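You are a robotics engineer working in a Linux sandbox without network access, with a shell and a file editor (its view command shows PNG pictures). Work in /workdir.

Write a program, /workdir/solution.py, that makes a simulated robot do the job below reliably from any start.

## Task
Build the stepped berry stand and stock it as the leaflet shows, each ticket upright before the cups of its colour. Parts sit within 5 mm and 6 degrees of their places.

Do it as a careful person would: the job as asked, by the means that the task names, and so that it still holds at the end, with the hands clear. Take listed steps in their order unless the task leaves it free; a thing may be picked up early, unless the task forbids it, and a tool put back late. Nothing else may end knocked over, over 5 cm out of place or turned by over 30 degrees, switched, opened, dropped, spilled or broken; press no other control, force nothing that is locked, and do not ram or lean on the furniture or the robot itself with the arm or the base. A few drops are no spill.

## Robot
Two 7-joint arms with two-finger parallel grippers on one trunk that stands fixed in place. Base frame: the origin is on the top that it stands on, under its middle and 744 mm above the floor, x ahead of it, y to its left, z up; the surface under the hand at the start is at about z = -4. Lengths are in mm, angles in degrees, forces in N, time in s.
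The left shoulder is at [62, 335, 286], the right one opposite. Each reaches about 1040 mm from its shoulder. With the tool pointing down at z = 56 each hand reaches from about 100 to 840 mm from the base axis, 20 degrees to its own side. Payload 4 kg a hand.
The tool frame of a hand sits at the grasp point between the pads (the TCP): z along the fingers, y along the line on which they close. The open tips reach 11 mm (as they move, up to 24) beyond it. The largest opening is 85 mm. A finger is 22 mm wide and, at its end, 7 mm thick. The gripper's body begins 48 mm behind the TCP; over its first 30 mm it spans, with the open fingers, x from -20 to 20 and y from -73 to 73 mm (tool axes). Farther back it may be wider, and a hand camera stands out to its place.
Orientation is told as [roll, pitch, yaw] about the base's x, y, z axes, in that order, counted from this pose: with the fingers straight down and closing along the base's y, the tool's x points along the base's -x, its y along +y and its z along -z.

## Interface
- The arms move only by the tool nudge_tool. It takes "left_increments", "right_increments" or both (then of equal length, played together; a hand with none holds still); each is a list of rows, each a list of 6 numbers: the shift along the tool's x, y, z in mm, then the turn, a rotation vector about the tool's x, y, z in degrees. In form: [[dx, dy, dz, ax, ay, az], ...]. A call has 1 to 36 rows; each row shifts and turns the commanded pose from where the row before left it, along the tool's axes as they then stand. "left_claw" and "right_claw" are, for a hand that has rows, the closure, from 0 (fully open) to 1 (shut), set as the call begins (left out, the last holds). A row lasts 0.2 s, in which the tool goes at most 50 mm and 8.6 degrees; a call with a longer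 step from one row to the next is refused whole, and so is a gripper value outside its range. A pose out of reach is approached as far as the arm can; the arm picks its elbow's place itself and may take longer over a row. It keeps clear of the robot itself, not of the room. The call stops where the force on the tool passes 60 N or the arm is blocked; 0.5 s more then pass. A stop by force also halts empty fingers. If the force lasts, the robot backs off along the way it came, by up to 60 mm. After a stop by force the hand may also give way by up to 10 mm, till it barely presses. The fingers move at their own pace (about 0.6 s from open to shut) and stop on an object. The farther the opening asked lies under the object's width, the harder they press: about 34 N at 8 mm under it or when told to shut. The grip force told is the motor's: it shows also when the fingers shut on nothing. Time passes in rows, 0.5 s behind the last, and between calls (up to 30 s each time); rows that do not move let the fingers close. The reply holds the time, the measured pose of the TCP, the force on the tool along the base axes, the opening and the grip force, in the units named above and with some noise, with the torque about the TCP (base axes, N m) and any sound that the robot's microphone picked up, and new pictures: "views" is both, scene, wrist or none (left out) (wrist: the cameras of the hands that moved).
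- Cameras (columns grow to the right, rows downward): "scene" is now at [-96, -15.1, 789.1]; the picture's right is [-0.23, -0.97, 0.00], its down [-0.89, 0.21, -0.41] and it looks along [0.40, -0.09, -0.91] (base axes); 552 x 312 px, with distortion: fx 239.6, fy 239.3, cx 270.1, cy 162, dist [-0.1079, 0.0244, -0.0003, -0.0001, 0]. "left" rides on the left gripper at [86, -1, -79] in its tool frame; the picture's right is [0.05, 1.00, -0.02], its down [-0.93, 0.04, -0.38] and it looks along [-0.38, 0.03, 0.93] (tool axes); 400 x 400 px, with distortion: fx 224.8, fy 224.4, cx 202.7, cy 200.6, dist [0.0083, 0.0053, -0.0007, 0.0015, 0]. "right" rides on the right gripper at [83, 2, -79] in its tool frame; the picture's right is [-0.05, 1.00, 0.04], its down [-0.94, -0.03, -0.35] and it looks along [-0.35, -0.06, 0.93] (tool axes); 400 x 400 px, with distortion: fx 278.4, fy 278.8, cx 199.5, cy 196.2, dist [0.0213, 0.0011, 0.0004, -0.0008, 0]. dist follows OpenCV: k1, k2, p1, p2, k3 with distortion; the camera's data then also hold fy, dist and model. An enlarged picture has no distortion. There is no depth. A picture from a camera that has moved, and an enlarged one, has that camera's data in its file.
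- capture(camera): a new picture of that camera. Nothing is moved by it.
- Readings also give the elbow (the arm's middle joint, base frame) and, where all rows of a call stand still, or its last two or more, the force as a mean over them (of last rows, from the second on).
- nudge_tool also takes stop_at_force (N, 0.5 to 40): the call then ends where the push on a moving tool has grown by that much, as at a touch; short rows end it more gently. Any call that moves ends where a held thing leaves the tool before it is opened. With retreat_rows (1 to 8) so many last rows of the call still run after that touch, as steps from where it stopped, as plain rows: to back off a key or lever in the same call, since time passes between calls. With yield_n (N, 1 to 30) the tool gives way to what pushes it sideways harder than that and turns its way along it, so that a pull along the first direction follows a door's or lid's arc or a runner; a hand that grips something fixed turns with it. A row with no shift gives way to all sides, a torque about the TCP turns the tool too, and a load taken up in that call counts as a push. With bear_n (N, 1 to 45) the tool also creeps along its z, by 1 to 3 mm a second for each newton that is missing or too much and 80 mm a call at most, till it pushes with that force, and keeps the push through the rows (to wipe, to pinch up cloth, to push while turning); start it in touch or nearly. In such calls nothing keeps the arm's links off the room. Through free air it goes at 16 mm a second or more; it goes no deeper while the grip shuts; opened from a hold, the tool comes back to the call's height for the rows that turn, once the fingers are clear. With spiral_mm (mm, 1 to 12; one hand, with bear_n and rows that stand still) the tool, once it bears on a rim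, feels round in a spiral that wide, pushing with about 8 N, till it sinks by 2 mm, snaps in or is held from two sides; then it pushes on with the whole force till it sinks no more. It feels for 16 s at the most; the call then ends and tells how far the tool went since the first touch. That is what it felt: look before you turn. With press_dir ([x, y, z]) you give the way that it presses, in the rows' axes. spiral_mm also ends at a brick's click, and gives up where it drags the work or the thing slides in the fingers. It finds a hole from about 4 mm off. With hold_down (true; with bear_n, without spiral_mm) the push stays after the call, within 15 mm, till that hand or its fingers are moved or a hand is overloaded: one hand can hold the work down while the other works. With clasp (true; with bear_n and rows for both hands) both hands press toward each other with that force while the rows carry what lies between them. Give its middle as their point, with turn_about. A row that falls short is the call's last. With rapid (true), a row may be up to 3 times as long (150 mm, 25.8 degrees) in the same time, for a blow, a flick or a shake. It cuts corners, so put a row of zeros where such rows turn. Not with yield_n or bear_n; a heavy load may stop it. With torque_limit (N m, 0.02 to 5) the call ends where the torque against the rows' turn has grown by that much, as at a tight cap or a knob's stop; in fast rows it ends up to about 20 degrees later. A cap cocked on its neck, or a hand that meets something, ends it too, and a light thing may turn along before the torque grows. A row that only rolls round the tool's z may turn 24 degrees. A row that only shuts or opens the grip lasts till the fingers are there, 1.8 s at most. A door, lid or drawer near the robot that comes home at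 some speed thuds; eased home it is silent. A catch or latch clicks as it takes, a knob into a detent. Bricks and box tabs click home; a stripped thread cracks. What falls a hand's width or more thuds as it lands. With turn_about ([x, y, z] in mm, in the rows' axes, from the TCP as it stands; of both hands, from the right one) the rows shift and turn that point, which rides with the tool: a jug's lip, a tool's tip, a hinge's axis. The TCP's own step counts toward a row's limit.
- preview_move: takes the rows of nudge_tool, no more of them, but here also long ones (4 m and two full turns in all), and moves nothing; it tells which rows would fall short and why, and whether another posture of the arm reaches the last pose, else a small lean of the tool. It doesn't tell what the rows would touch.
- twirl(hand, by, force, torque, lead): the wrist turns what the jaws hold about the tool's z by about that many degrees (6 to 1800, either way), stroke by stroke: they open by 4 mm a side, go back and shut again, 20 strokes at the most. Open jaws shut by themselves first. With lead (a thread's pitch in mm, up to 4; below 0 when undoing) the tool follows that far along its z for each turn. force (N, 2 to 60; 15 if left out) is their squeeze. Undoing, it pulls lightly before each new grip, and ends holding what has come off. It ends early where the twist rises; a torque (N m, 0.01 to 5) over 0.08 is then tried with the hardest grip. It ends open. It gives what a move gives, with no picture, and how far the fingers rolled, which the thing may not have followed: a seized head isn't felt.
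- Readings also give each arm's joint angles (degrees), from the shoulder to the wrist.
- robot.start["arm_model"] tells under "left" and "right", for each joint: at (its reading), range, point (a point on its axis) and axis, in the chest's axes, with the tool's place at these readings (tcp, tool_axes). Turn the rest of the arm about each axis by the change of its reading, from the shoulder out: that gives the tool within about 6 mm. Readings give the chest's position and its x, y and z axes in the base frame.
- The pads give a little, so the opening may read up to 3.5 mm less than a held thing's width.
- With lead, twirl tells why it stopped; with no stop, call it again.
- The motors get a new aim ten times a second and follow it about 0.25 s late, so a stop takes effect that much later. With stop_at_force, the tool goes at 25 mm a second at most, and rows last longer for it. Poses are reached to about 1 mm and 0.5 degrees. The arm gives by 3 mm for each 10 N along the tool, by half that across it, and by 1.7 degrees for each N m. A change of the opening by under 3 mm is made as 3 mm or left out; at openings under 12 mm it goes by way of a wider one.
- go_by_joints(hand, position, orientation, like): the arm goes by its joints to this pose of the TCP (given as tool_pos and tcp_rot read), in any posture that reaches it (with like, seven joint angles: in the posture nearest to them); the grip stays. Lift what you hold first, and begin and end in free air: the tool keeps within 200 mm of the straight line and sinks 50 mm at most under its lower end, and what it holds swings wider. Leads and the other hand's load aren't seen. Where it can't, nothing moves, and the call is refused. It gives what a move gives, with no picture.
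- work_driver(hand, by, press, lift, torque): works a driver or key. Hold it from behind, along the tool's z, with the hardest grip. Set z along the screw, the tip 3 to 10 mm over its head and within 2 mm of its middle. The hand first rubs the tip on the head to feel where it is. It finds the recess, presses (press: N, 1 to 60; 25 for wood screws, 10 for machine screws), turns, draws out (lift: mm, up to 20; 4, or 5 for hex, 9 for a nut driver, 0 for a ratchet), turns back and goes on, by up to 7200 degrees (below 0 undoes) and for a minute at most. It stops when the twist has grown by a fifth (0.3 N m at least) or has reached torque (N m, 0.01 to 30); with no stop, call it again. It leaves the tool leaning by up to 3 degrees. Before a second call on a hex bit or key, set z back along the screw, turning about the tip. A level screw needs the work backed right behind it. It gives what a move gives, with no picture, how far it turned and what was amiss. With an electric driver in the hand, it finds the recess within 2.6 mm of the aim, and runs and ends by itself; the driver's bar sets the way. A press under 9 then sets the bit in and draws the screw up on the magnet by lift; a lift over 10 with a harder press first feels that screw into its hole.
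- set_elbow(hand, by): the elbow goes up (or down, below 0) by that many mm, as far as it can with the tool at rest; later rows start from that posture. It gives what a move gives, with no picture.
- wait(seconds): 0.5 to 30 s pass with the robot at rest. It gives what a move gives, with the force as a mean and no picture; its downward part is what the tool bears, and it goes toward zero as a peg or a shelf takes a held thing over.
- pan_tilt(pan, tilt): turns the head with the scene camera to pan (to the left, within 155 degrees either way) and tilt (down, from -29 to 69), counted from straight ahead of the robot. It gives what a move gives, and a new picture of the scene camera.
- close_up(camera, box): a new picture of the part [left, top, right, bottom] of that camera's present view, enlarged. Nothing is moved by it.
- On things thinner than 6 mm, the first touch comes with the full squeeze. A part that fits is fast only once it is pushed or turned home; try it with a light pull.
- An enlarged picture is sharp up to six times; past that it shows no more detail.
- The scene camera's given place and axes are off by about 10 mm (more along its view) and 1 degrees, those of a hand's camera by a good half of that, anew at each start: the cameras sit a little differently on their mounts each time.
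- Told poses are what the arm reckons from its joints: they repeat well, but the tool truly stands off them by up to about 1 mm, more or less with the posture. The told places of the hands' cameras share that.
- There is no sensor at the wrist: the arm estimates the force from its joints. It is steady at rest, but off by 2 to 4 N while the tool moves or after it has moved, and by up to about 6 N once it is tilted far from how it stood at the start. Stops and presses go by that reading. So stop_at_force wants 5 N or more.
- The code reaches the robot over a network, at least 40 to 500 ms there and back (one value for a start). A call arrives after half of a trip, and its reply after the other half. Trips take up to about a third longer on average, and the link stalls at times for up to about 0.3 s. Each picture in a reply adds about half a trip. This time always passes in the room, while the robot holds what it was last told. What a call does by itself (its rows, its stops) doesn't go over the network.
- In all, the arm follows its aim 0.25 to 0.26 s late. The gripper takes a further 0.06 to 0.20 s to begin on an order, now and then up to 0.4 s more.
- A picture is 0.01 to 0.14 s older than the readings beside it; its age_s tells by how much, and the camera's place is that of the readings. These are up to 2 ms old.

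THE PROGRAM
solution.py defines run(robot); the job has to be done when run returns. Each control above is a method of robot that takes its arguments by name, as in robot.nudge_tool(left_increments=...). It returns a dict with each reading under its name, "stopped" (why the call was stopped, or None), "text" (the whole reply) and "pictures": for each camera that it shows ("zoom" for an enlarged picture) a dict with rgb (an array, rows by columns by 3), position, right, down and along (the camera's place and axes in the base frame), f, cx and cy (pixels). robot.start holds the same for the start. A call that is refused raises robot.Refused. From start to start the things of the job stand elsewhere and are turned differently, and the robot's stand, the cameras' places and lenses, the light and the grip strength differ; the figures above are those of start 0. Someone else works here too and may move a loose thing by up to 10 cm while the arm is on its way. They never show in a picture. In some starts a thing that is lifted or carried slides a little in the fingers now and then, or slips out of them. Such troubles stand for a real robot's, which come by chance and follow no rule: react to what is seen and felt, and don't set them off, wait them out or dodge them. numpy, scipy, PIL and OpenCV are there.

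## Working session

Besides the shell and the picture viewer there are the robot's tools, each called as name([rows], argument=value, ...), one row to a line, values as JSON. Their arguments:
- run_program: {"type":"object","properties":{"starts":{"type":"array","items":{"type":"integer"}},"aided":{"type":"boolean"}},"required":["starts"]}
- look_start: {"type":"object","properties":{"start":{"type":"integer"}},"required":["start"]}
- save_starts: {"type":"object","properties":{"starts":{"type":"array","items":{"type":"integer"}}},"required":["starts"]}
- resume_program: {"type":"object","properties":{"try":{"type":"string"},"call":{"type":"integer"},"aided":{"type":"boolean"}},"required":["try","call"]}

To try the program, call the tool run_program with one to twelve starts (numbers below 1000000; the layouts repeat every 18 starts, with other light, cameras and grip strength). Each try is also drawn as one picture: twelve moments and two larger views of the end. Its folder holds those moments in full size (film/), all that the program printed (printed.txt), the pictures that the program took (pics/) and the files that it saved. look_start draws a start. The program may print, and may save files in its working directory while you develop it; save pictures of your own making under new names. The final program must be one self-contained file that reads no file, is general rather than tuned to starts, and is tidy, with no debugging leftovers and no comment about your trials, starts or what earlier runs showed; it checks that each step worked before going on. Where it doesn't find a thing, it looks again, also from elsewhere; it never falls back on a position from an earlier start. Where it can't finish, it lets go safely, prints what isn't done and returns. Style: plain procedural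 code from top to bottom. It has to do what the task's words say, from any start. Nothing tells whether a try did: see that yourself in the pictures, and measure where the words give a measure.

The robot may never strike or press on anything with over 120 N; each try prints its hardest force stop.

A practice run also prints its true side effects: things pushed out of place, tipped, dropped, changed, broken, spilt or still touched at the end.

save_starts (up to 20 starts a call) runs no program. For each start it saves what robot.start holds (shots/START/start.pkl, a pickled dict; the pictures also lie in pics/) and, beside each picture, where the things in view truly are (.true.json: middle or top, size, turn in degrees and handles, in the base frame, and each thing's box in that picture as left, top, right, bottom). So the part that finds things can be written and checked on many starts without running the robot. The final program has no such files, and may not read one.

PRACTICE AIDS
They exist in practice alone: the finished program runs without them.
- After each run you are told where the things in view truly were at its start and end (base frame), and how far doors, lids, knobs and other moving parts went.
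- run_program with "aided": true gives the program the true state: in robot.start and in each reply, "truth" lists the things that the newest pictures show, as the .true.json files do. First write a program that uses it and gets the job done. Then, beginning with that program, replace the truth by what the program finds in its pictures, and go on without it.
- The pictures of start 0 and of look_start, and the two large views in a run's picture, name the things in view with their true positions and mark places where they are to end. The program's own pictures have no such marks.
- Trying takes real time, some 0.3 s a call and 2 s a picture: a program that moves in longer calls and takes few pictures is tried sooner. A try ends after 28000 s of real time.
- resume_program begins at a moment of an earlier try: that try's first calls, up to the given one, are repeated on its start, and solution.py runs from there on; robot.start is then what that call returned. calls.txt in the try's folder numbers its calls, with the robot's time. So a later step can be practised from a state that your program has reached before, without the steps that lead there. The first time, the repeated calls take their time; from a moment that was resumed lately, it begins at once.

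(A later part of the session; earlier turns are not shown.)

run_program(starts=[0,1,2,3,4,5,6,7,8], aided=true)

```text
start 0: the program ran to its end; ended at 58 s after 65 calls; force stops 0; side effects: none; picture: runs/007_start0/film.png
truly, at the start (base frame, mm): grooved plinth middle [284.0, -54.0, 13.0], turned 79.0 degrees; stepped side middle [573.0, 243.0, 60.0], turned 91.0 degrees; stepped side middle [623.0, 244.0, 60.0], turned 91.0 degrees; cup tread middle [240.0, 306.0, 2.0], turned -100.0 degrees; cup tread middle [396.0, 281.0, 2.0], turned -94.0 degrees; cup tread middle [483.0, 219.0, 2.0], turned -101.0 degrees; cranberry cup middle [508.0, -92.0, 29.0], turned -59.0 degrees; cranberry cup middle [223.0, -445.0, 29.0], turned -78.0 degrees; cranberry ticket middle [434.0, -314.0, 20.0], turned -96.0 degrees; blueberry cup middle [-14.0, -230.0, 29.0], turned 25.0 degrees; blueberry cup middle [522.0, -497.0, 29.0], turned 37.0 degrees; blueberry ticket middle [426.0, -389.0, 20.0], turned 84.0 degrees; gooseberry cup middle [355.0, -320.0, 29.0], turned 167.0 degrees; gooseberry cup middle [266.0, -332.0, 29.0], turned 93.0 degrees; gooseberry cup middle [531.0, 30.0, 29.0], turned 74.0 degrees; gooseberry ticket middle [441.0, -240.0, 20.0], turned 84.0 degrees
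truly, at the end (base frame, mm): grooved plinth middle [284.0, -54.0, 13.0], turned 79.0 degrees; stepped side middle [573.0, 243.0, 60.0], turned 91.0 degrees; stepped side middle [623.0, 244.0, 60.0], turned 91.0 degrees; cup tread middle [240.0, 306.0, 2.0], turned -100.0 degrees; cup tread middle [396.0, 281.0, 2.0], turned -94.0 degrees; cup tread middle [483.0, 219.0, 2.0], turned -101.0 degrees; cranberry cup middle [179.0, -540.0, 29.0], turned 85.0 degrees; cranberry cup middle [508.0, -92.0, 29.0], turned -59.0 degrees; cranberry cup middle [223.0, -445.0, 29.0], turned -78.0 degrees; cranberry ticket middle [434.0, -314.0, 20.0], turned -96.0 degrees; blueberry cup middle [139.0, -402.0, 29.0], turned -55.0 degrees; blueberry cup middle [-14.0, -230.0, 29.0], turned 25.0 degrees; blueberry cup middle [522.0, -497.0, 29.0], turned 37.0 degrees; blueberry ticket middle [426.0, -389.0, 20.0], turned 84.0 degrees; gooseberry cup middle [355.0, -320.0, 29.0], turned 167.0 degrees; gooseberry cup middle [266.0, -332.0, 29.0], turned 93.0 degrees

start 1: the program ran to its end; ended at 60 s after 65 calls; force stops 0; side effects: none; picture: runs/007_start1/film.png
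truly, at the start (base frame, mm): grooved plinth middle [323.0, -140.0, 7.0], turned 13.0 degrees; stepped side middle [459.0, 112.0, 51.0], turned 94.0 degrees; stepped side middle [506.0, 116.0, 51.0], turned 94.0 degrees; cup tread middle [131.0, 145.0, -3.0], turned -84.0 degrees; cup tread middle [270.0, 125.0, -3.0], turned -66.0 degrees; cup tread middle [366.0, 202.0, -3.0], turned -78.0 degrees; cranberry cup middle [541.0, -188.0, 22.0], turned 81.0 degrees; cranberry cup middle [433.0, -444.0, 22.0], turned 171.0 degrees; cranberry cup middle [228.0, -596.0, 22.0], turned -173.0 degrees; cranberry ticket middle [536.0, -380.0, 14.0], turned -85.0 degrees; blueberry cup middle [272.0, -333.0, 22.0], turned 169.0 degrees; blueberry cup middle [320.0, -533.0, 22.0], turned -99.0 degrees; blueberry cup middle [625.0, -427.0, 22.0], turned 10.0 degrees; blueberry ticket middle [530.0, -310.0, 14.0], turned 95.0 degrees; gooseberry cup middle [442.0, -379.0, 22.0], turned -29.0 degrees; gooseberry cup middle [282.0, -401.0, 22.0], turned 88.0 degrees
truly, at the end (base frame, mm): grooved plinth middle [323.0, -140.0, 7.0], turned 13.0 degrees; stepped side middle [459.0, 112.0, 51.0], turned 94.0 degrees; stepped side middle [506.0, 116.0, 51.0], turned 94.0 degrees; cup tread middle [131.0, 145.0, -3.0], turned -84.0 degrees; cup tread middle [270.0, 125.0, -3.0], turned -66.0 degrees; cup tread middle [366.0, 202.0, -3.0], turned -78.0 degrees; cranberry cup middle [541.0, -188.0, 22.0], turned 81.0 degrees; cranberry cup middle [433.0, -444.0, 22.0], turned 171.0 degrees; cranberry cup middle [228.0, -596.0, 22.0], turned -173.0 degrees; cranberry ticket middle [536.0, -380.0, 14.0], turned -85.0 degrees; blueberry cup middle [272.0, -333.0, 22.0], turned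 169.0 degrees; blueberry cup middle [320.0, -533.0, 22.0], turned -99.0 degrees; blueberry cup middle [625.0, -427.0, 22.0], turned 10.0 degrees; blueberry ticket middle [530.0, -310.0, 14.0], turned 95.0 degrees; gooseberry cup middle [442.0, -379.0, 22.0], turned -29.0 degrees; gooseberry cup middle [282.0, -401.0, 22.0], turned 88.0 degrees

start 2: the program ran to its end; ended at 76 s after 65 calls; force stops 0; side effects: none; picture: runs/007_start2/film.png
truly, at the start (base frame, mm): grooved plinth middle [351.0, -73.0, 7.0], turned -94.0 degrees; stepped side middle [538.0, 266.0, 54.0], turned 76.0 degrees; stepped side middle [587.0, 253.0, 54.0], turned 76.0 degrees; cup tread middle [192.0, 274.0, -3.0], turned -89.0 degrees; cup tread middle [292.0, 244.0, -3.0], turned -88.0 degrees; cup tread middle [423.0, 271.0, -3.0], turned -94.0 degrees; cranberry cup middle [343.0, -589.0, 23.0], turned 58.0 degrees; cranberry cup middle [516.0, -127.0, 23.0], turned 57.0 degrees; cranberry cup middle [566.0, -366.0, 23.0], turned 5.0 degrees; cranberry ticket middle [453.0, -357.0, 14.0], turned -98.0 degrees; blueberry cup middle [266.0, -439.0, 23.0], turned -133.0 degrees; blueberry cup middle [531.0, -480.0, 23.0], turned -178.0 degrees; blueberry ticket middle [442.0, -431.0, 14.0], turned 82.0 degrees; gooseberry cup middle [265.0, -323.0, 23.0], turned 143.0 degrees; gooseberry cup middle [357.0, -315.0, 23.0], turned 99.0 degrees; gooseberry cup middle [115.0, -242.0, 23.0], turned -97.0 degrees
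truly, at the end (base frame, mm): grooved plinth middle [351.0, -73.0, 7.0], turned -94.0 degrees; stepped side middle [538.0, 266.0, 54.0], turned 76.0 degrees; stepped side middle [587.0, 253.0, 54.0], turned 76.0 degrees; cup tread middle [192.0, 274.0, -3.0], turned -89.0 degrees; cup tread middle [292.0, 244.0, -3.0], turned -88.0 degrees; cup tread middle [423.0, 271.0, -3.0], turned -94.0 degrees; cranberry cup middle [343.0, -589.0, 23.0], turned 58.0 degrees; cranberry cup middle [516.0, -127.0, 23.0], turned 57.0 degrees; cranberry cup middle [566.0, -366.0, 23.0], turned 5.0 degrees; cranberry ticket middle [453.0, -357.0, 14.0], turned -98.0 degrees; blueberry cup middle [80.0, -457.0, 23.0], turned -73.0 degrees; blueberry cup middle [266.0, -439.0, 23.0], turned -133.0 degrees; blueberry cup middle [531.0, -480.0, 23.0], turned -178.0 degrees; blueberry ticket middle [442.0, -431.0, 14.0], turned 82.0 degrees; gooseberry cup middle [265.0, -323.0, 23.0], turned 143.0 degrees; gooseberry cup middle [357.0, -315.0, 23.0], turned 99.0 degrees

start 3: the program ran to its end; ended at 81 s after 65 calls; force stops 0; side effects: none; picture: runs/007_start3/film.png
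truly, at the start (base frame, mm): grooved plinth middle [305.0, -252.0, 14.0], turned 178.0 degrees; stepped side middle [532.0, 79.0, 63.0], turned 77.0 degrees; stepped side middle [585.0, 67.0, 63.0], turned 77.0 degrees; cup tread middle [174.0, 109.0, 2.0], turned 84.0 degrees; cup tread middle [314.0, 65.0, 2.0], turned -95.0 degrees; cup tread middle [421.0, 105.0, 2.0], turned -92.0 degrees; cranberry cup middle [-36.0, -458.0, 31.0], turned 92.0 degrees; cranberry cup middle [88.0, -450.0, 31.0], turned -148.0 degrees; cranberry cup middle [312.0, -590.0, 31.0], turned -139.0 degrees; cranberry ticket middle [399.0, -539.0, 21.0], turned -98.0 degrees; blueberry cup middle [372.0, -736.0, 31.0], turned 28.0 degrees; blueberry cup middle [84.0, -595.0, 31.0], turned -106.0 degrees; blueberry cup middle [531.0, -567.0, 31.0], turned -6.0 degrees; blueberry ticket middle [410.0, -461.0, 21.0], turned 82.0 degrees; gooseberry cup middle [219.0, -526.0, 31.0], turned 14.0 degrees; gooseberry cup middle [341.0, -461.0, 31.0], turned 49.0 degrees
truly, at the end (base frame, mm): grooved plinth middle [305.0, -252.0, 14.0], turned 178.0 degrees; stepped side middle [532.0, 79.0, 63.0], turned 77.0 degrees; stepped side middle [585.0, 67.0, 63.0], turned 77.0 degrees; cup tread middle [174.0, 109.0, 2.0], turned 84.0 degrees; cup tread middle [314.0, 65.0, 2.0], turned -95.0 degrees; cup tread middle [421.0, 105.0, 2.0], turned -92.0 degrees; cranberry cup middle [-36.0, -458.0, 31.0], turned 92.0 degrees; cranberry cup middle [88.0, -450.0, 31.0], turned -148.0 degrees; cranberry cup middle [312.0, -590.0, 31.0], turned -139.0 degrees; cranberry ticket middle [399.0, -539.0, 21.0], turned -98.0 degrees; blueberry cup middle [372.0, -736.0, 31.0], turned 28.0 degrees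; blueberry cup middle [84.0, -595.0, 31.0], turned -106.0 degrees; blueberry cup middle [531.0, -567.0, 31.0], turned -6.0 degrees; blueberry ticket middle [410.0, -461.0, 21.0], turned 82.0 degrees; gooseberry cup middle [219.0, -526.0, 31.0], turned 14.0 degrees; gooseberry cup middle [341.0, -461.0, 31.0], turned 49.0 degrees

start 4: the program ran to its end; ended at 91 s after 65 calls; force stops 0; side effects: none; picture: runs/007_start4/film.png
truly, at the start (base frame, mm): grooved plinth middle [350.0, -39.0, 9.0], turned -80.0 degrees; stepped side middle [487.0, 297.0, 57.0], turned 81.0 degrees; stepped side middle [538.0, 289.0, 57.0], turned 81.0 degrees; cup tread middle [72.0, 213.0, -2.0], turned -178.0 degrees; cup tread middle [304.0, 300.0, -2.0], turned -89.0 degrees; cup tread middle [382.0, 333.0, -2.0], turned -88.0 degrees; cranberry cup middle [360.0, -263.0, 26.0], turned 150.0 degrees; cranberry cup middle [428.0, -342.0, 26.0], turned -64.0 degrees; cranberry cup middle [331.0, -486.0, 26.0], turned 69.0 degrees; cranberry ticket middle [509.0, -314.0, 16.0], turned -83.0 degrees; blueberry cup middle [448.0, -473.0, 26.0], turned -64.0 degrees; blueberry cup middle [122.0, -191.0, 26.0], turned -145.0 degrees; blueberry cup middle [565.0, -249.0, 26.0], turned -153.0 degrees; blueberry ticket middle [499.0, -238.0, 17.0], turned -83.0 degrees; gooseberry cup middle [111.0, 14.0, 26.0], turned -54.0 degrees; gooseberry cup middle [330.0, -375.0, 26.0], turned -143.0 degrees
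truly, at the end (base frame, mm): grooved plinth middle [350.0, -39.0, 9.0], turned -80.0 degrees; stepped side middle [487.0, 297.0, 57.0], turned 81.0 degrees; stepped side middle [538.0, 289.0, 57.0], turned 81.0 degrees; cup tread middle [72.0, 213.0, -2.0], turned -178.0 degrees; cup tread middle [304.0, 300.0, -2.0], turned -89.0 degrees; cup tread middle [382.0, 333.0, -2.0], turned -88.0 degrees; cranberry cup middle [360.0, -263.0, 26.0], turned 150.0 degrees; cranberry cup middle [428.0, -342.0, 26.0], turned -64.0 degrees; cranberry cup middle [331.0, -486.0, 26.0], turned 69.0 degrees; cranberry ticket middle [509.0, -314.0, 16.0], turned -83.0 degrees; blueberry cup middle [448.0, -473.0, 26.0], turned -64.0 degrees; blueberry cup middle [122.0, -191.0, 26.0], turned -145.0 degrees; blueberry cup middle [565.0, -249.0, 26.0], turned -153.0 degrees; blueberry ticket middle [499.0, -238.0, 17.0], turned -83.0 degrees; gooseberry cup middle [111.0, 14.0, 26.0], turned -54.0 degrees; gooseberry cup middle [330.0, -375.0, 26.0], turned -143.0 degrees

start 5: the program ran to its end; ended at 73 s after 65 calls; force stops 0; side effects: none; picture: runs/007_start5/film.png
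truly, at the start (base frame, mm): grooved plinth middle [353.0, -22.0, 16.0], turned -77.0 degrees; stepped side middle [435.0, 386.0, 59.0], turned 91.0 degrees; stepped side middle [482.0, 387.0, 59.0], turned 91.0 degrees; cup tread middle [71.0, 203.0, 6.0], turned -170.0 degrees; cup tread middle [271.0, 281.0, 6.0], turned -79.0 degrees; cup tread middle [340.0, 320.0, 6.0], turned -77.0 degrees; cranberry cup middle [235.0, -433.0, 31.0], turned 126.0 degrees; cranberry cup middle [353.0, -447.0, 31.0], turned -79.0 degrees; cranberry cup middle [154.0, -322.0, 31.0], turned 87.0 degrees; cranberry ticket middle [519.0, -263.0, 22.0], turned -77.0 degrees; blueberry cup middle [409.0, -261.0, 31.0], turned -163.0 degrees; blueberry cup middle [628.0, -278.0, 31.0], turned 86.0 degrees; blueberry cup middle [133.0, -131.0, 31.0], turned -124.0 degrees; blueberry ticket middle [503.0, -196.0, 22.0], turned -77.0 degrees; gooseberry cup middle [330.0, -306.0, 31.0], turned 16.0 degrees; gooseberry cup middle [240.0, -220.0, 31.0], turned -133.0 degrees
truly, at the end (base frame, mm): grooved plinth middle [353.0, -22.0, 16.0], turned -77.0 degrees; stepped side middle [435.0, 386.0, 59.0], turned 91.0 degrees; stepped side middle [482.0, 387.0, 59.0], turned 91.0 degrees; cup tread middle [71.0, 203.0, 6.0], turned -170.0 degrees; cup tread middle [271.0, 281.0, 6.0], turned -79.0 degrees; cup tread middle [340.0, 320.0, 6.0], turned -77.0 degrees; cranberry cup middle [235.0, -433.0, 31.0], turned 126.0 degrees; cranberry cup middle [353.0, -447.0, 31.0], turned -79.0 degrees; cranberry cup middle [154.0, -322.0, 31.0], turned 87.0 degrees; cranberry ticket middle [519.0, -263.0, 22.0], turned -77.0 degrees; blueberry cup middle [409.0, -261.0, 31.0], turned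 -163.0 degrees; blueberry cup middle [628.0, -278.0, 31.0], turned 86.0 degrees; blueberry cup middle [133.0, -131.0, 31.0], turned -124.0 degrees; blueberry ticket middle [503.0, -196.0, 22.0], turned -77.0 degrees; gooseberry cup middle [330.0, -306.0, 31.0], turned 16.0 degrees; gooseberry cup middle [240.0, -220.0, 31.0], turned -133.0 degrees

start 6: the program ran to its end; ended at 63 s after 65 calls; force stops 0; side effects: none; picture: runs/007_start6/film.png
truly, at the start (base frame, mm): grooved plinth middle [263.0, 53.0, 14.0], turned -94.0 degrees; stepped side middle [441.0, 205.0, 59.0], turned 88.0 degrees; stepped side middle [490.0, 204.0, 59.0], turned 88.0 degrees; cup tread middle [171.0, 457.0, 3.0], turned 90.0 degrees; cup tread middle [294.0, 359.0, 3.0], turned -89.0 degrees; cup tread middle [391.0, 361.0, 3.0], turned -99.0 degrees; cranberry cup middle [194.0, -277.0, 29.0], turned -80.0 degrees; cranberry cup middle [338.0, -446.0, 29.0], turned 23.0 degrees; cranberry cup middle [559.0, -266.0, 29.0], turned 162.0 degrees; cranberry ticket middle [406.0, -256.0, 20.0], turned -93.0 degrees; blueberry cup middle [226.0, -165.0, 29.0], turned -106.0 degrees; blueberry cup middle [-10.0, -194.0, 29.0], turned 32.0 degrees; blueberry cup middle [430.0, -64.0, 29.0], turned -80.0 degrees; blueberry ticket middle [410.0, -184.0, 21.0], turned -93.0 degrees; gooseberry cup middle [342.0, -383.0, 29.0], turned 162.0 degrees; gooseberry cup middle [101.0, -166.0, 29.0], turned 80.0 degrees
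truly, at the end (base frame, mm): grooved plinth middle [263.0, 53.0, 14.0], turned -94.0 degrees; stepped side middle [441.0, 205.0, 59.0], turned 88.0 degrees; stepped side middle [490.0, 204.0, 59.0], turned 88.0 degrees; cup tread middle [171.0, 457.0, 3.0], turned 90.0 degrees; cup tread middle [294.0, 359.0, 3.0], turned -89.0 degrees; cup tread middle [391.0, 361.0, 3.0], turned -99.0 degrees; cranberry cup middle [194.0, -277.0, 29.0], turned -80.0 degrees; cranberry cup middle [338.0, -446.0, 29.0], turned 23.0 degrees; cranberry cup middle [559.0, -266.0, 29.0], turned 162.0 degrees; cranberry ticket middle [406.0, -256.0, 20.0], turned -93.0 degrees; blueberry cup middle [226.0, -165.0, 29.0], turned -106.0 degrees; blueberry cup middle [-10.0, -194.0, 29.0], turned 32.0 degrees; blueberry cup middle [430.0, -64.0, 29.0], turned -80.0 degrees; blueberry ticket middle [410.0, -184.0, 21.0], turned -93.0 degrees; gooseberry cup middle [342.0, -383.0, 29.0], turned 162.0 degrees; gooseberry cup middle [101.0, -166.0, 29.0], turned 80.0 degrees

start 7: the program ran to its end; ended at 79 s after 65 calls; force stops 0; side effects: none; picture: runs/007_start7/film.png
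truly, at the start (base frame, mm): grooved plinth middle [368.0, -36.0, 8.0], turned -97.0 degrees; stepped side middle [560.0, 278.0, 58.0], turned 63.0 degrees; stepped side middle [608.0, 254.0, 58.0], turned 63.0 degrees; cup tread middle [201.0, 293.0, -3.0], turned 81.0 degrees; cup tread middle [319.0, 358.0, -3.0], turned -102.0 degrees; cup tread middle [445.0, 294.0, -3.0], turned -105.0 degrees; cranberry cup middle [177.0, -87.0, 26.0], turned 75.0 degrees; cranberry cup middle [353.0, -294.0, 26.0], turned -91.0 degrees; cranberry cup middle [265.0, -329.0, 26.0], turned 169.0 degrees; cranberry ticket middle [439.0, -354.0, 16.0], turned -98.0 degrees; blueberry cup middle [531.0, -306.0, 26.0], turned 112.0 degrees; blueberry cup middle [609.0, -430.0, 26.0], turned 5.0 degrees; blueberry cup middle [174.0, -217.0, 26.0], turned 99.0 degrees; blueberry ticket middle [427.0, -433.0, 16.0], turned 82.0 degrees; gooseberry cup middle [147.0, 110.0, 26.0], turned -50.0 degrees; gooseberry cup middle [154.0, -368.0, 26.0], turned 163.0 degrees
truly, at the end (base frame, mm): grooved plinth middle [368.0, -36.0, 8.0], turned -97.0 degrees; stepped side middle [560.0, 278.0, 58.0], turned 63.0 degrees; stepped side middle [608.0, 254.0, 58.0], turned 63.0 degrees; cup tread middle [201.0, 293.0, -3.0], turned 81.0 degrees; cup tread middle [319.0, 358.0, -3.0], turned -102.0 degrees; cup tread middle [445.0, 294.0, -3.0], turned -105.0 degrees; cranberry cup middle [177.0, -87.0, 26.0], turned 75.0 degrees; cranberry cup middle [353.0, -294.0, 26.0], turned -91.0 degrees; cranberry cup middle [265.0, -329.0, 26.0], turned 169.0 degrees; cranberry ticket middle [439.0, -354.0, 16.0], turned -98.0 degrees; blueberry cup middle [531.0, -306.0, 26.0], turned 112.0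 degrees; blueberry cup middle [609.0, -430.0, 26.0], turned 5.0 degrees; blueberry cup middle [174.0, -217.0, 26.0], turned 99.0 degrees; blueberry ticket middle [427.0, -433.0, 16.0], turned 82.0 degrees; gooseberry cup middle [147.0, 110.0, 26.0], turned -50.0 degrees; gooseberry cup middle [154.0, -368.0, 26.0], turned 163.0 degrees

start 8: the program ran to its end; ended at 75 s after 65 calls; force stops 0; side effects: none; picture: runs/007_start8/film.png
truly, at the start (base frame, mm): grooved plinth middle [396.0, 38.0, 14.0], turned -21.0 degrees; stepped side middle [576.0, 355.0, 56.0], turned 73.0 degrees; stepped side middle [620.0, 342.0, 56.0], turned 73.0 degrees; cup tread middle [207.0, 398.0, 4.0], turned -121.0 degrees; cup tread middle [373.0, 366.0, 4.0], turned -96.0 degrees; cup tread middle [474.0, 421.0, 4.0], turned -109.0 degrees; cranberry cup middle [166.0, -338.0, 28.0], turned -75.0 degrees; cranberry cup middle [576.0, -322.0, 28.0], turned -45.0 degrees; cranberry cup middle [375.0, -246.0, 28.0], turned -57.0 degrees; cranberry ticket middle [446.0, -271.0, 20.0], turned -96.0 degrees; blueberry cup middle [111.0, 93.0, 28.0], turned -148.0 degrees; blueberry cup middle [341.0, -196.0, 28.0], turned -163.0 degrees; blueberry cup middle [297.0, -364.0, 28.0], turned -156.0 degrees; blueberry ticket middle [439.0, -339.0, 20.0], turned 84.0 degrees; gooseberry cup middle [209.0, 136.0, 28.0], turned -40.0 degrees; gooseberry cup middle [255.0, -217.0, 28.0], turned 61.0 degrees
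truly, at the end (base frame, mm): grooved plinth middle [396.0, 38.0, 14.0], turned -21.0 degrees; stepped side middle [576.0, 355.0, 56.0], turned 73.0 degrees; stepped side middle [620.0, 342.0, 56.0], turned 73.0 degrees; cup tread middle [207.0, 398.0, 4.0], turned -121.0 degrees; cup tread middle [373.0, 366.0, 4.0], turned -96.0 degrees; cup tread middle [474.0, 421.0, 4.0], turned -109.0 degrees; cranberry cup middle [166.0, -338.0, 28.0], turned -75.0 degrees; cranberry cup middle [576.0, -322.0, 28.0], turned -45.0 degrees; cranberry cup middle [375.0, -246.0, 28.0], turned -57.0 degrees; cranberry ticket middle [446.0, -271.0, 20.0], turned -96.0 degrees; blueberry cup middle [111.0, 93.0, 28.0], turned -148.0 degrees; blueberry cup middle [341.0, -196.0, 28.0], turned -163.0 degrees; blueberry cup middle [297.0, -364.0, 28.0], turned -156.0 degrees; blueberry ticket middle [439.0, -339.0, 20.0], turned 84.0 degrees; gooseberry cup middle [209.0, 136.0, 28.0], turned -40.0 degrees; gooseberry cup middle [255.0, -217.0, 28.0], turned 61.0 degrees
```

```bash
cd /workdir; cat runs/007_start{0,5}/log.txt
```

```text
[0, 0, 0, 0, 0, 0] [ 0.33 -0.1   0.09  0.08  0.09  0.02] [ 0.   -0.01  0.    0.    0.    0.  ] [ 0. -0.  0.  0.  0. -0.] [0.0, 0.2, -0.1]
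[0, 0, 0, 0, 0, 0] [ 0.33 -0.1   0.09  0.08  0.09  0.02] [ 0. -0.  0.  0.  0. -0.] [ 0. -0.  0.  0.  0. -0.] [0.0, 0.3, -0.1]
[0.3, 0, 0, 0, 0, 0] [ 0.03 -0.1   0.09  0.08  0.09  0.02] [-0.3 -0.   0.   0.   0.  -0. ] [-0.3 -0.   0.   0.   0.  -0. ] [0.1, 0.2, 0.0]
[0, 0.3, 0, 0, 0, 0] [ 0.03 -0.4   0.09  0.08  0.09  0.02] [-0.3 -0.3  0.   0.   0.   0. ] [-0.3 -0.3  0.   0.   0.  -0. ] [0.0, 0.2, -0.1]
[0, 0, 0, 0, 0, 0.2] [ 0.03 -0.4   0.09  0.08  0.09  0.32] [-0.33 -0.59 -0.1  -0.01  0.    0.3 ] [-0.33 -0.59 -0.1  -0.01  0.    0.3 ] [0.7, -0.2, -0.1]
[0, -0.6, 0, 0, 0, 0] [ 0.25 -0.37  0.39  0.08  0.09  0.32] [ 0.07 -0.31 -0.12 -0.02 -0.02  0.31] [ 0.03 -0.24 -0.21 -0.   -0.01  0.3 ] [0.8, -0.5, -0.2]
[0, 30, 0, 0, 0, 0] [-0.09 -0.42  0.53  0.08  0.09  0.42] [-0.09 -0.57 -0.    0.02 -0.03  0.32] [-0.1  -0.86  0.01 -0.01 -0.02  0.3 ] [0.3, 0.7, 0.4]
[0, 0, 20, 0, 0, 0] [-0.14 -0.49  0.23  0.08  0.09  0.32] [-0.18 -0.45 -0.19 -0.03 -0.02  0.3 ] [-0.25 -0.53 -0.27 -0.02 -0.    0.3 ] [0.0, -0.4, 0.6]
[0, -30, 0, 0, 0, 0] [-0.15 -0.65  1.09 -0.02  0.09  0.32] [-0.44 -0.48  0.41 -0.07  0.01  0.3 ] [-0.35 -0.3   0.32 -0.02  0.01  0.31] [0.3, -0.7, -0.6]
[0, 0, 0, 0, 0, 0] [-0.27 -0.25  0.79  0.08  0.09  0.32] [-0.35 -0.31  0.32 -0.01  0.02  0.32] [-0.35 -0.3   0.32 -0.02  0.02  0.32] [0.4, -0.7, -0.5]
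[0, 0, 0, 0, 0, 0] [-0.25 -0.42 -0.03 -0.06 -0.09 -0.08] [-0. -0. -0.  0. -0. -0.] [ 0. -0.  0.  0.  0.  0.] [0.3, 1.4, 0.6]
[0, 0, 0, 0, 0, 0] [-0.25 -0.42 -0.03 -0.06 -0.09 -0.08] [ 0.  0.  0. -0.  0.  0.] [-0. -0. -0.  0. -0. -0.] [0.3, 1.3, 0.7]
[0.3, 0, 0, 0, 0, 0] [-0.55 -0.42 -0.03 -0.06 -0.09 -0.08] [-0.3 -0.   0.   0.   0.   0. ] [-0.3 -0.   0.   0.  -0.  -0. ] [0.3, 1.4, 0.6]
[0, 0.3, 0, 0, 0, 0] [ 0.53 -0.2  -0.12 -0.06 -0.09 -0.08] [ 0.59  0.33 -0.21  0.01 -0.01 -0.01] [ 0.59  0.34 -0.21  0.01 -0.01 -0.01] [0.4, 1.6, 0.6]
[0, 0, 0, 0, 0, 0.2] [ 0.4  -0.17 -0.12 -0.06 -0.09  0.22] [ 0.24  0.29 -0.01 -0.01 -0.01  0.29] [ 0.24  0.29 -0.01 -0.01 -0.01  0.29] [0.7, 1.8, 0.5]
[0, -0.6, 0, 0, 0, 0] [ 0.4   0.43 -0.12 -0.06 -0.09  0.22] [ 0.24  0.89 -0.01 -0.   -0.01  0.29] [ 0.24  0.89 -0.01 -0.   -0.01  0.28] [0.7, 1.8, 0.5]
[0, 30, 0, 0, 0, 0] [-0.24 -0.39 -0.35  0.04 -0.09  0.32] [-0.13 -0.06 -0.54  0.02 -0.01  0.3 ] [-0.17 -0.17 -0.55  0.01 -0.01  0.29] [1.5, 1.4, 0.5]
[0, 0, 20, 0, 0, 0] [-0.61  0.08 -0.25 -0.06 -0.09  0.22] [-0.58  0.19 -0.35  0.   -0.02  0.28] [-0.57  0.18 -0.45  0.   -0.02  0.28] [1.8, 1.0, 1.4]
[0, -30, 0, 0, 0, 0] [ 0.12 -0.66 -0.12 -0.06 -0.09  0.22] [ 0.08 -0.18  0.47 -0.03 -0.03  0.26] [ 0.04 -0.11  0.38 -0.02 -0.02  0.26] [0.2, 0.7, 0.4]
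[0, 0, 0, 0, 0, 0] [ 0.2  -0.38 -0.22 -0.06 -0.09  0.22] [ 0.04 -0.11  0.37 -0.02 -0.02  0.26] [ 0.04 -0.1   0.38 -0.01 -0.02  0.26] [0.3, 0.7, 0.5]
```

```bash
cd /workdir && ls && ls src dev runs && wc -l src/*.py && cat src/00_head.py src/10_geom.py
```

```text
__pycache__
dev
pics
runs
shots
solution.py
src
start0
dev:
build.sh
geo.py
geo2.py
kin0.py
mont.py
off.py
ortho.py
quiet.py
rect0.py
t0.py
t1.py
t2.py
t3.py
x_base.py

runs:
002_start0
004_start0
005_start0
005_start14
005_start9
006_start7
006_start8
007_start0
007_start1
007_start2
007_start3
007_start4
007_start5
007_start6
007_start7
007_start8

src:
00_head.py
10_geom.py
20_shapes.py
25_clear.py
30_see.py
40_act.py
80_world.py
   38 src/00_head.py
  148 src/10_geom.py
  158 src/20_shapes.py
   68 src/25_clear.py
  122 src/30_see.py
  190 src/40_act.py
   11 src/80_world.py
  735 total
"""Builds the stepped berry stand and stocks it as the leaflet shows.

Lengths are in mm and angles in degrees. A pose is a 4 x 4 matrix in the base frame.
"""
from types import SimpleNamespace

import cv2
import numpy as np
from scipy import ndimage
from scipy.sparse.csgraph import dijkstra
from scipy.spatial.transform import Rotation

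HANDS = ("left", "right")
X, Y, Z = np.eye(3)
DOWN = np.diag([-1.0, 1.0, -1.0, 1.0])
PARKED = np.array([0.0, 5.0, 0.0, 84.0, 0.0, 91.0, 0.0])

# Proportions of the kit; its size is measured. A part's origin is the middle of its foot, x runs along it.
# The plinth's ticket rail lies toward -y, a side's highest step toward +x.
PLINTH = SimpleNamespace(length=288, width=240, height=21.8, groove_x=123.2, groove_y=10.9, groove_length=198,
                         groove_width=12.85, rail_y=-108.5, rail_length=218.6, rail_width=17.8, rail_top=33.8, pitch=73.55,
                         slot_length=57.25, slot_width=4.85)
SIDE = SimpleNamespace(run=65.45, thickness=11.9, low=37.7, rise=31.7, peg_radius=3.9, peg_height=16)
TREAD = SimpleNamespace(length=274, width=53.6, height=12.9, hole_x=123.1, hole_radius=4.4, pitch=73.4, pocket_radius=19.75)
TICKET = SimpleNamespace(length=55.55, thickness=3.97, height=39.7)
CUP = SimpleNamespace(foot_radius=17.4, neck_radius=22.6, neck=43.5, rim_radius=23.7, rim=45.8, height=65.3)

# Weights of red, green and blue that rise across an edge toward the named surface.
BRIGHT = np.array([0.33, 0.34, 0.33])
WOODEN = np.array([1.0, 0.0, -1.0])
CHALKY = np.array([0.0, 0.3, 0.7])
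COLOURS = {"red": np.array([0.8, -0.8, 0.0]), "green": np.array([-0.7, 1.5, -0.8]), "blue": np.array([-0.6, -0.5, 1.1])}


class Trouble(Exception):
    """A step did not work out."""


# ---------------------------------------------------------------- poses

def shift(x=0.0, y=0.0, z=0.0):
    pose = np.eye(4)
    pose[:3, 3] = x, y, z
    return pose


def turn(axis, angle):
    """Pose, or array of poses, turned about an axis through the origin."""
    angle = np.radians(np.asarray(angle, float))[..., None, None]
    cross = np.zeros((4, 4))
    cross[:3, :3] = np.cross(np.eye(3), axis)
    return np.eye(4) + np.sin(angle) * cross + (1 - np.cos(angle)) * (cross @ cross)


def twist(values):
    """Pose from a shift and a rotation vector."""
    pose = shift(*values[:3])
    pose[:3, :3] = cv2.Rodrigues(np.radians(np.asarray(values[3:6], float)))[0]
    return pose


def rotation_vector(pose):
    return Rotation.from_matrix(pose[..., :3, :3]).as_rotvec(degrees=True)


def inverse(pose):
    return np.linalg.inv(pose)


def apply(pose, points):
    points = np.asarray(points, float)
    if pose.ndim == 2:
        return points @ pose[:3, :3].T + pose[:3, 3]
    return points @ pose[..., :3, :3].swapaxes(-1, -2) + pose[..., None, :3, 3]


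def length(vectors):
    return np.linalg.norm(vectors, axis=-1)


def unit(vectors):
    return vectors / np.maximum(length(vectors), 1e-9)[..., None]


def wrap(angle):
    return (angle + 180.0) % 360.0 - 180.0


def bearing(x, y):
    return np.degrees(np.arctan2(y, x))


def yaw_of(pose):
    return bearing(pose[0, 0], pose[1, 0])


def tilt_of(pose):
    return np.degrees(np.arccos(np.clip(pose[2, 2], -1, 1)))


def gap(a, b):
    """Distance and angle between two poses."""
    return length(a[:3, 3] - b[:3, 3]), length(rotation_vector(inverse(a) @ b))


def between(a, b, share):
    pose = a @ twist(np.r_[0, 0, 0, rotation_vector(inverse(a) @ b) * share])
    pose[:3, 3] += (b[:3, 3] - a[:3, 3]) * share
    return pose


# ---------------------------------------------------------------- arm kinematics

def chain(arm, joints):
    """Tool poses, joint places and joint axes for rows of joint angles."""
    joints = np.atleast_2d(joints)
    pose = np.tile(arm.chest, (len(joints), 1, 1))
    places, axes = [], []
    for i, (point, axis) in enumerate(zip(arm.points, arm.axes)):
        places.append(pose[:, :3, :3] @ point + pose[:, :3, 3])
        axes.append(pose[:, :3, :3] @ axis)
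        link = turn(axis, joints[:, i] - arm.at[i])
        link[:, :3, 3] = point - link[:, :3, :3] @ point
        pose = pose @ link
    return pose @ arm.tool, np.stack(places, 1), np.stack(axes, 1)


def read_arm(start, hand):
    model = start["arm_model"][hand]
    chest, tool = shift(*start["chest position"]), shift(*model["tcp"])
    chest[:3, :3] = Rotation.from_matrix(np.array(start["chest axes"]).T).as_matrix()
    tool[:3, :3] = Rotation.from_matrix(np.array(model["tool_axes"]).T).as_matrix()
    arm = SimpleNamespace(chest=chest, tool=tool, at=np.array(model["at"]), limits=np.array(model["range"]),
                          points=np.array(model["point"]), axes=unit(np.array(model["axis"])))
    arm.upright, places, axes = (value[0] for value in chain(arm, np.zeros(7)))
    arm.signs = np.sign(axes @ (Y + Z))
    arm.shoulder = np.r_[places[0, :2], places[1, 2]]
    arm.links = np.diff([places[1, 2], places[3, 2], places[5, 2], arm.upright[2, 3]])
    return arm


def follow(arm, joints, poses, rounds=3):
    """Least joint motion that brings the tool to nearby poses, and whether it gets there."""
    joints = np.array(np.atleast_2d(joints), float)
    for _ in range(rounds + 1):
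        tool, places, axes = chain(arm, joints)
        miss = np.c_[(poses[..., :3, 3] - tool[:, :3, 3]) / 1000,
                     np.radians(rotation_vector(poses[..., :3, :3] @ tool[:, :3, :3].swapaxes(1, 2)))]
        rates = np.concatenate([np.cross(axes, tool[:, None, :3, 3] - places) / 1000, axes], 2)
        step = rates @ np.linalg.solve(rates.swapaxes(1, 2) @ rates + 1e-5 * np.eye(6), miss[..., None])
        joints += np.clip(np.degrees(step[..., 0]), -20, 20)
    return joints, length(miss) < 1.5e-3


def postures(arm, poses, swivels):
    """Joint angles for tool poses, the elbow swung from its highest place by the given angles."""
    upper, fore, hand = arm.links
    reach = poses[:, :3, 3] - hand * poses[:, :3, 2] - arm.shoulder
    span = np.clip(length(reach), 1.1 * (upper - fore), 0.999 * (upper + fore))
    along = unit(reach)
    side = unit(np.cross(Z, along))
    out = (upper ** 2 - fore ** 2 + span ** 2) / (2 * span)
    swivels = np.radians(swivels)[:, None]
    elbow = along * out[:, None] + np.sqrt(upper ** 2 - out ** 2)[:, None] * (
        np.cos(swivels) * np.cross(along, side) + np.sin(swivels) * side)
    sense = np.where((elbow[:, :2] * along[:, :2]).sum(1) < 0, -1.0, 1.0)
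    frame = np.tile(np.eye(4), (len(poses), 1, 1))
    joints = []
    for link, sign in ((elbow, sense), (along * span[:, None] - elbow, 1.0), (poses[:, :3, 2], None)):
        x, y, z = np.einsum("nij,ni->jn", frame[:, :3, :3], link)
        if sign is None:
            sign = np.where(x < -np.abs(y), -1.0, 1.0)
        joints += [bearing(sign * x, sign * y), sign * bearing(z, np.hypot(x, y))]
        frame = frame @ turn(Z, joints[-2]) @ turn(Y, joints[-1])
    rest = frame[:, :3, :3].swapaxes(1, 2) @ poses[:, :3, :3] @ arm.upright[:3, :3].T
    joints.append(bearing(rest[:, 0, 0], rest[:, 1, 0]))
    joints, reached = follow(arm, np.stack(joints, 1) * arm.signs, poses, 2)
    return wrap(joints), reached


def joint_room(arm, joints):
    """Degrees left to the nearest joint limit; a nearly straight elbow counts as one."""
    room = np.minimum(joints - arm.limits[:, 0], arm.limits[:, 1] - joints).min(-1)
    return np.minimum(room, joints[..., 3] - 14)
```

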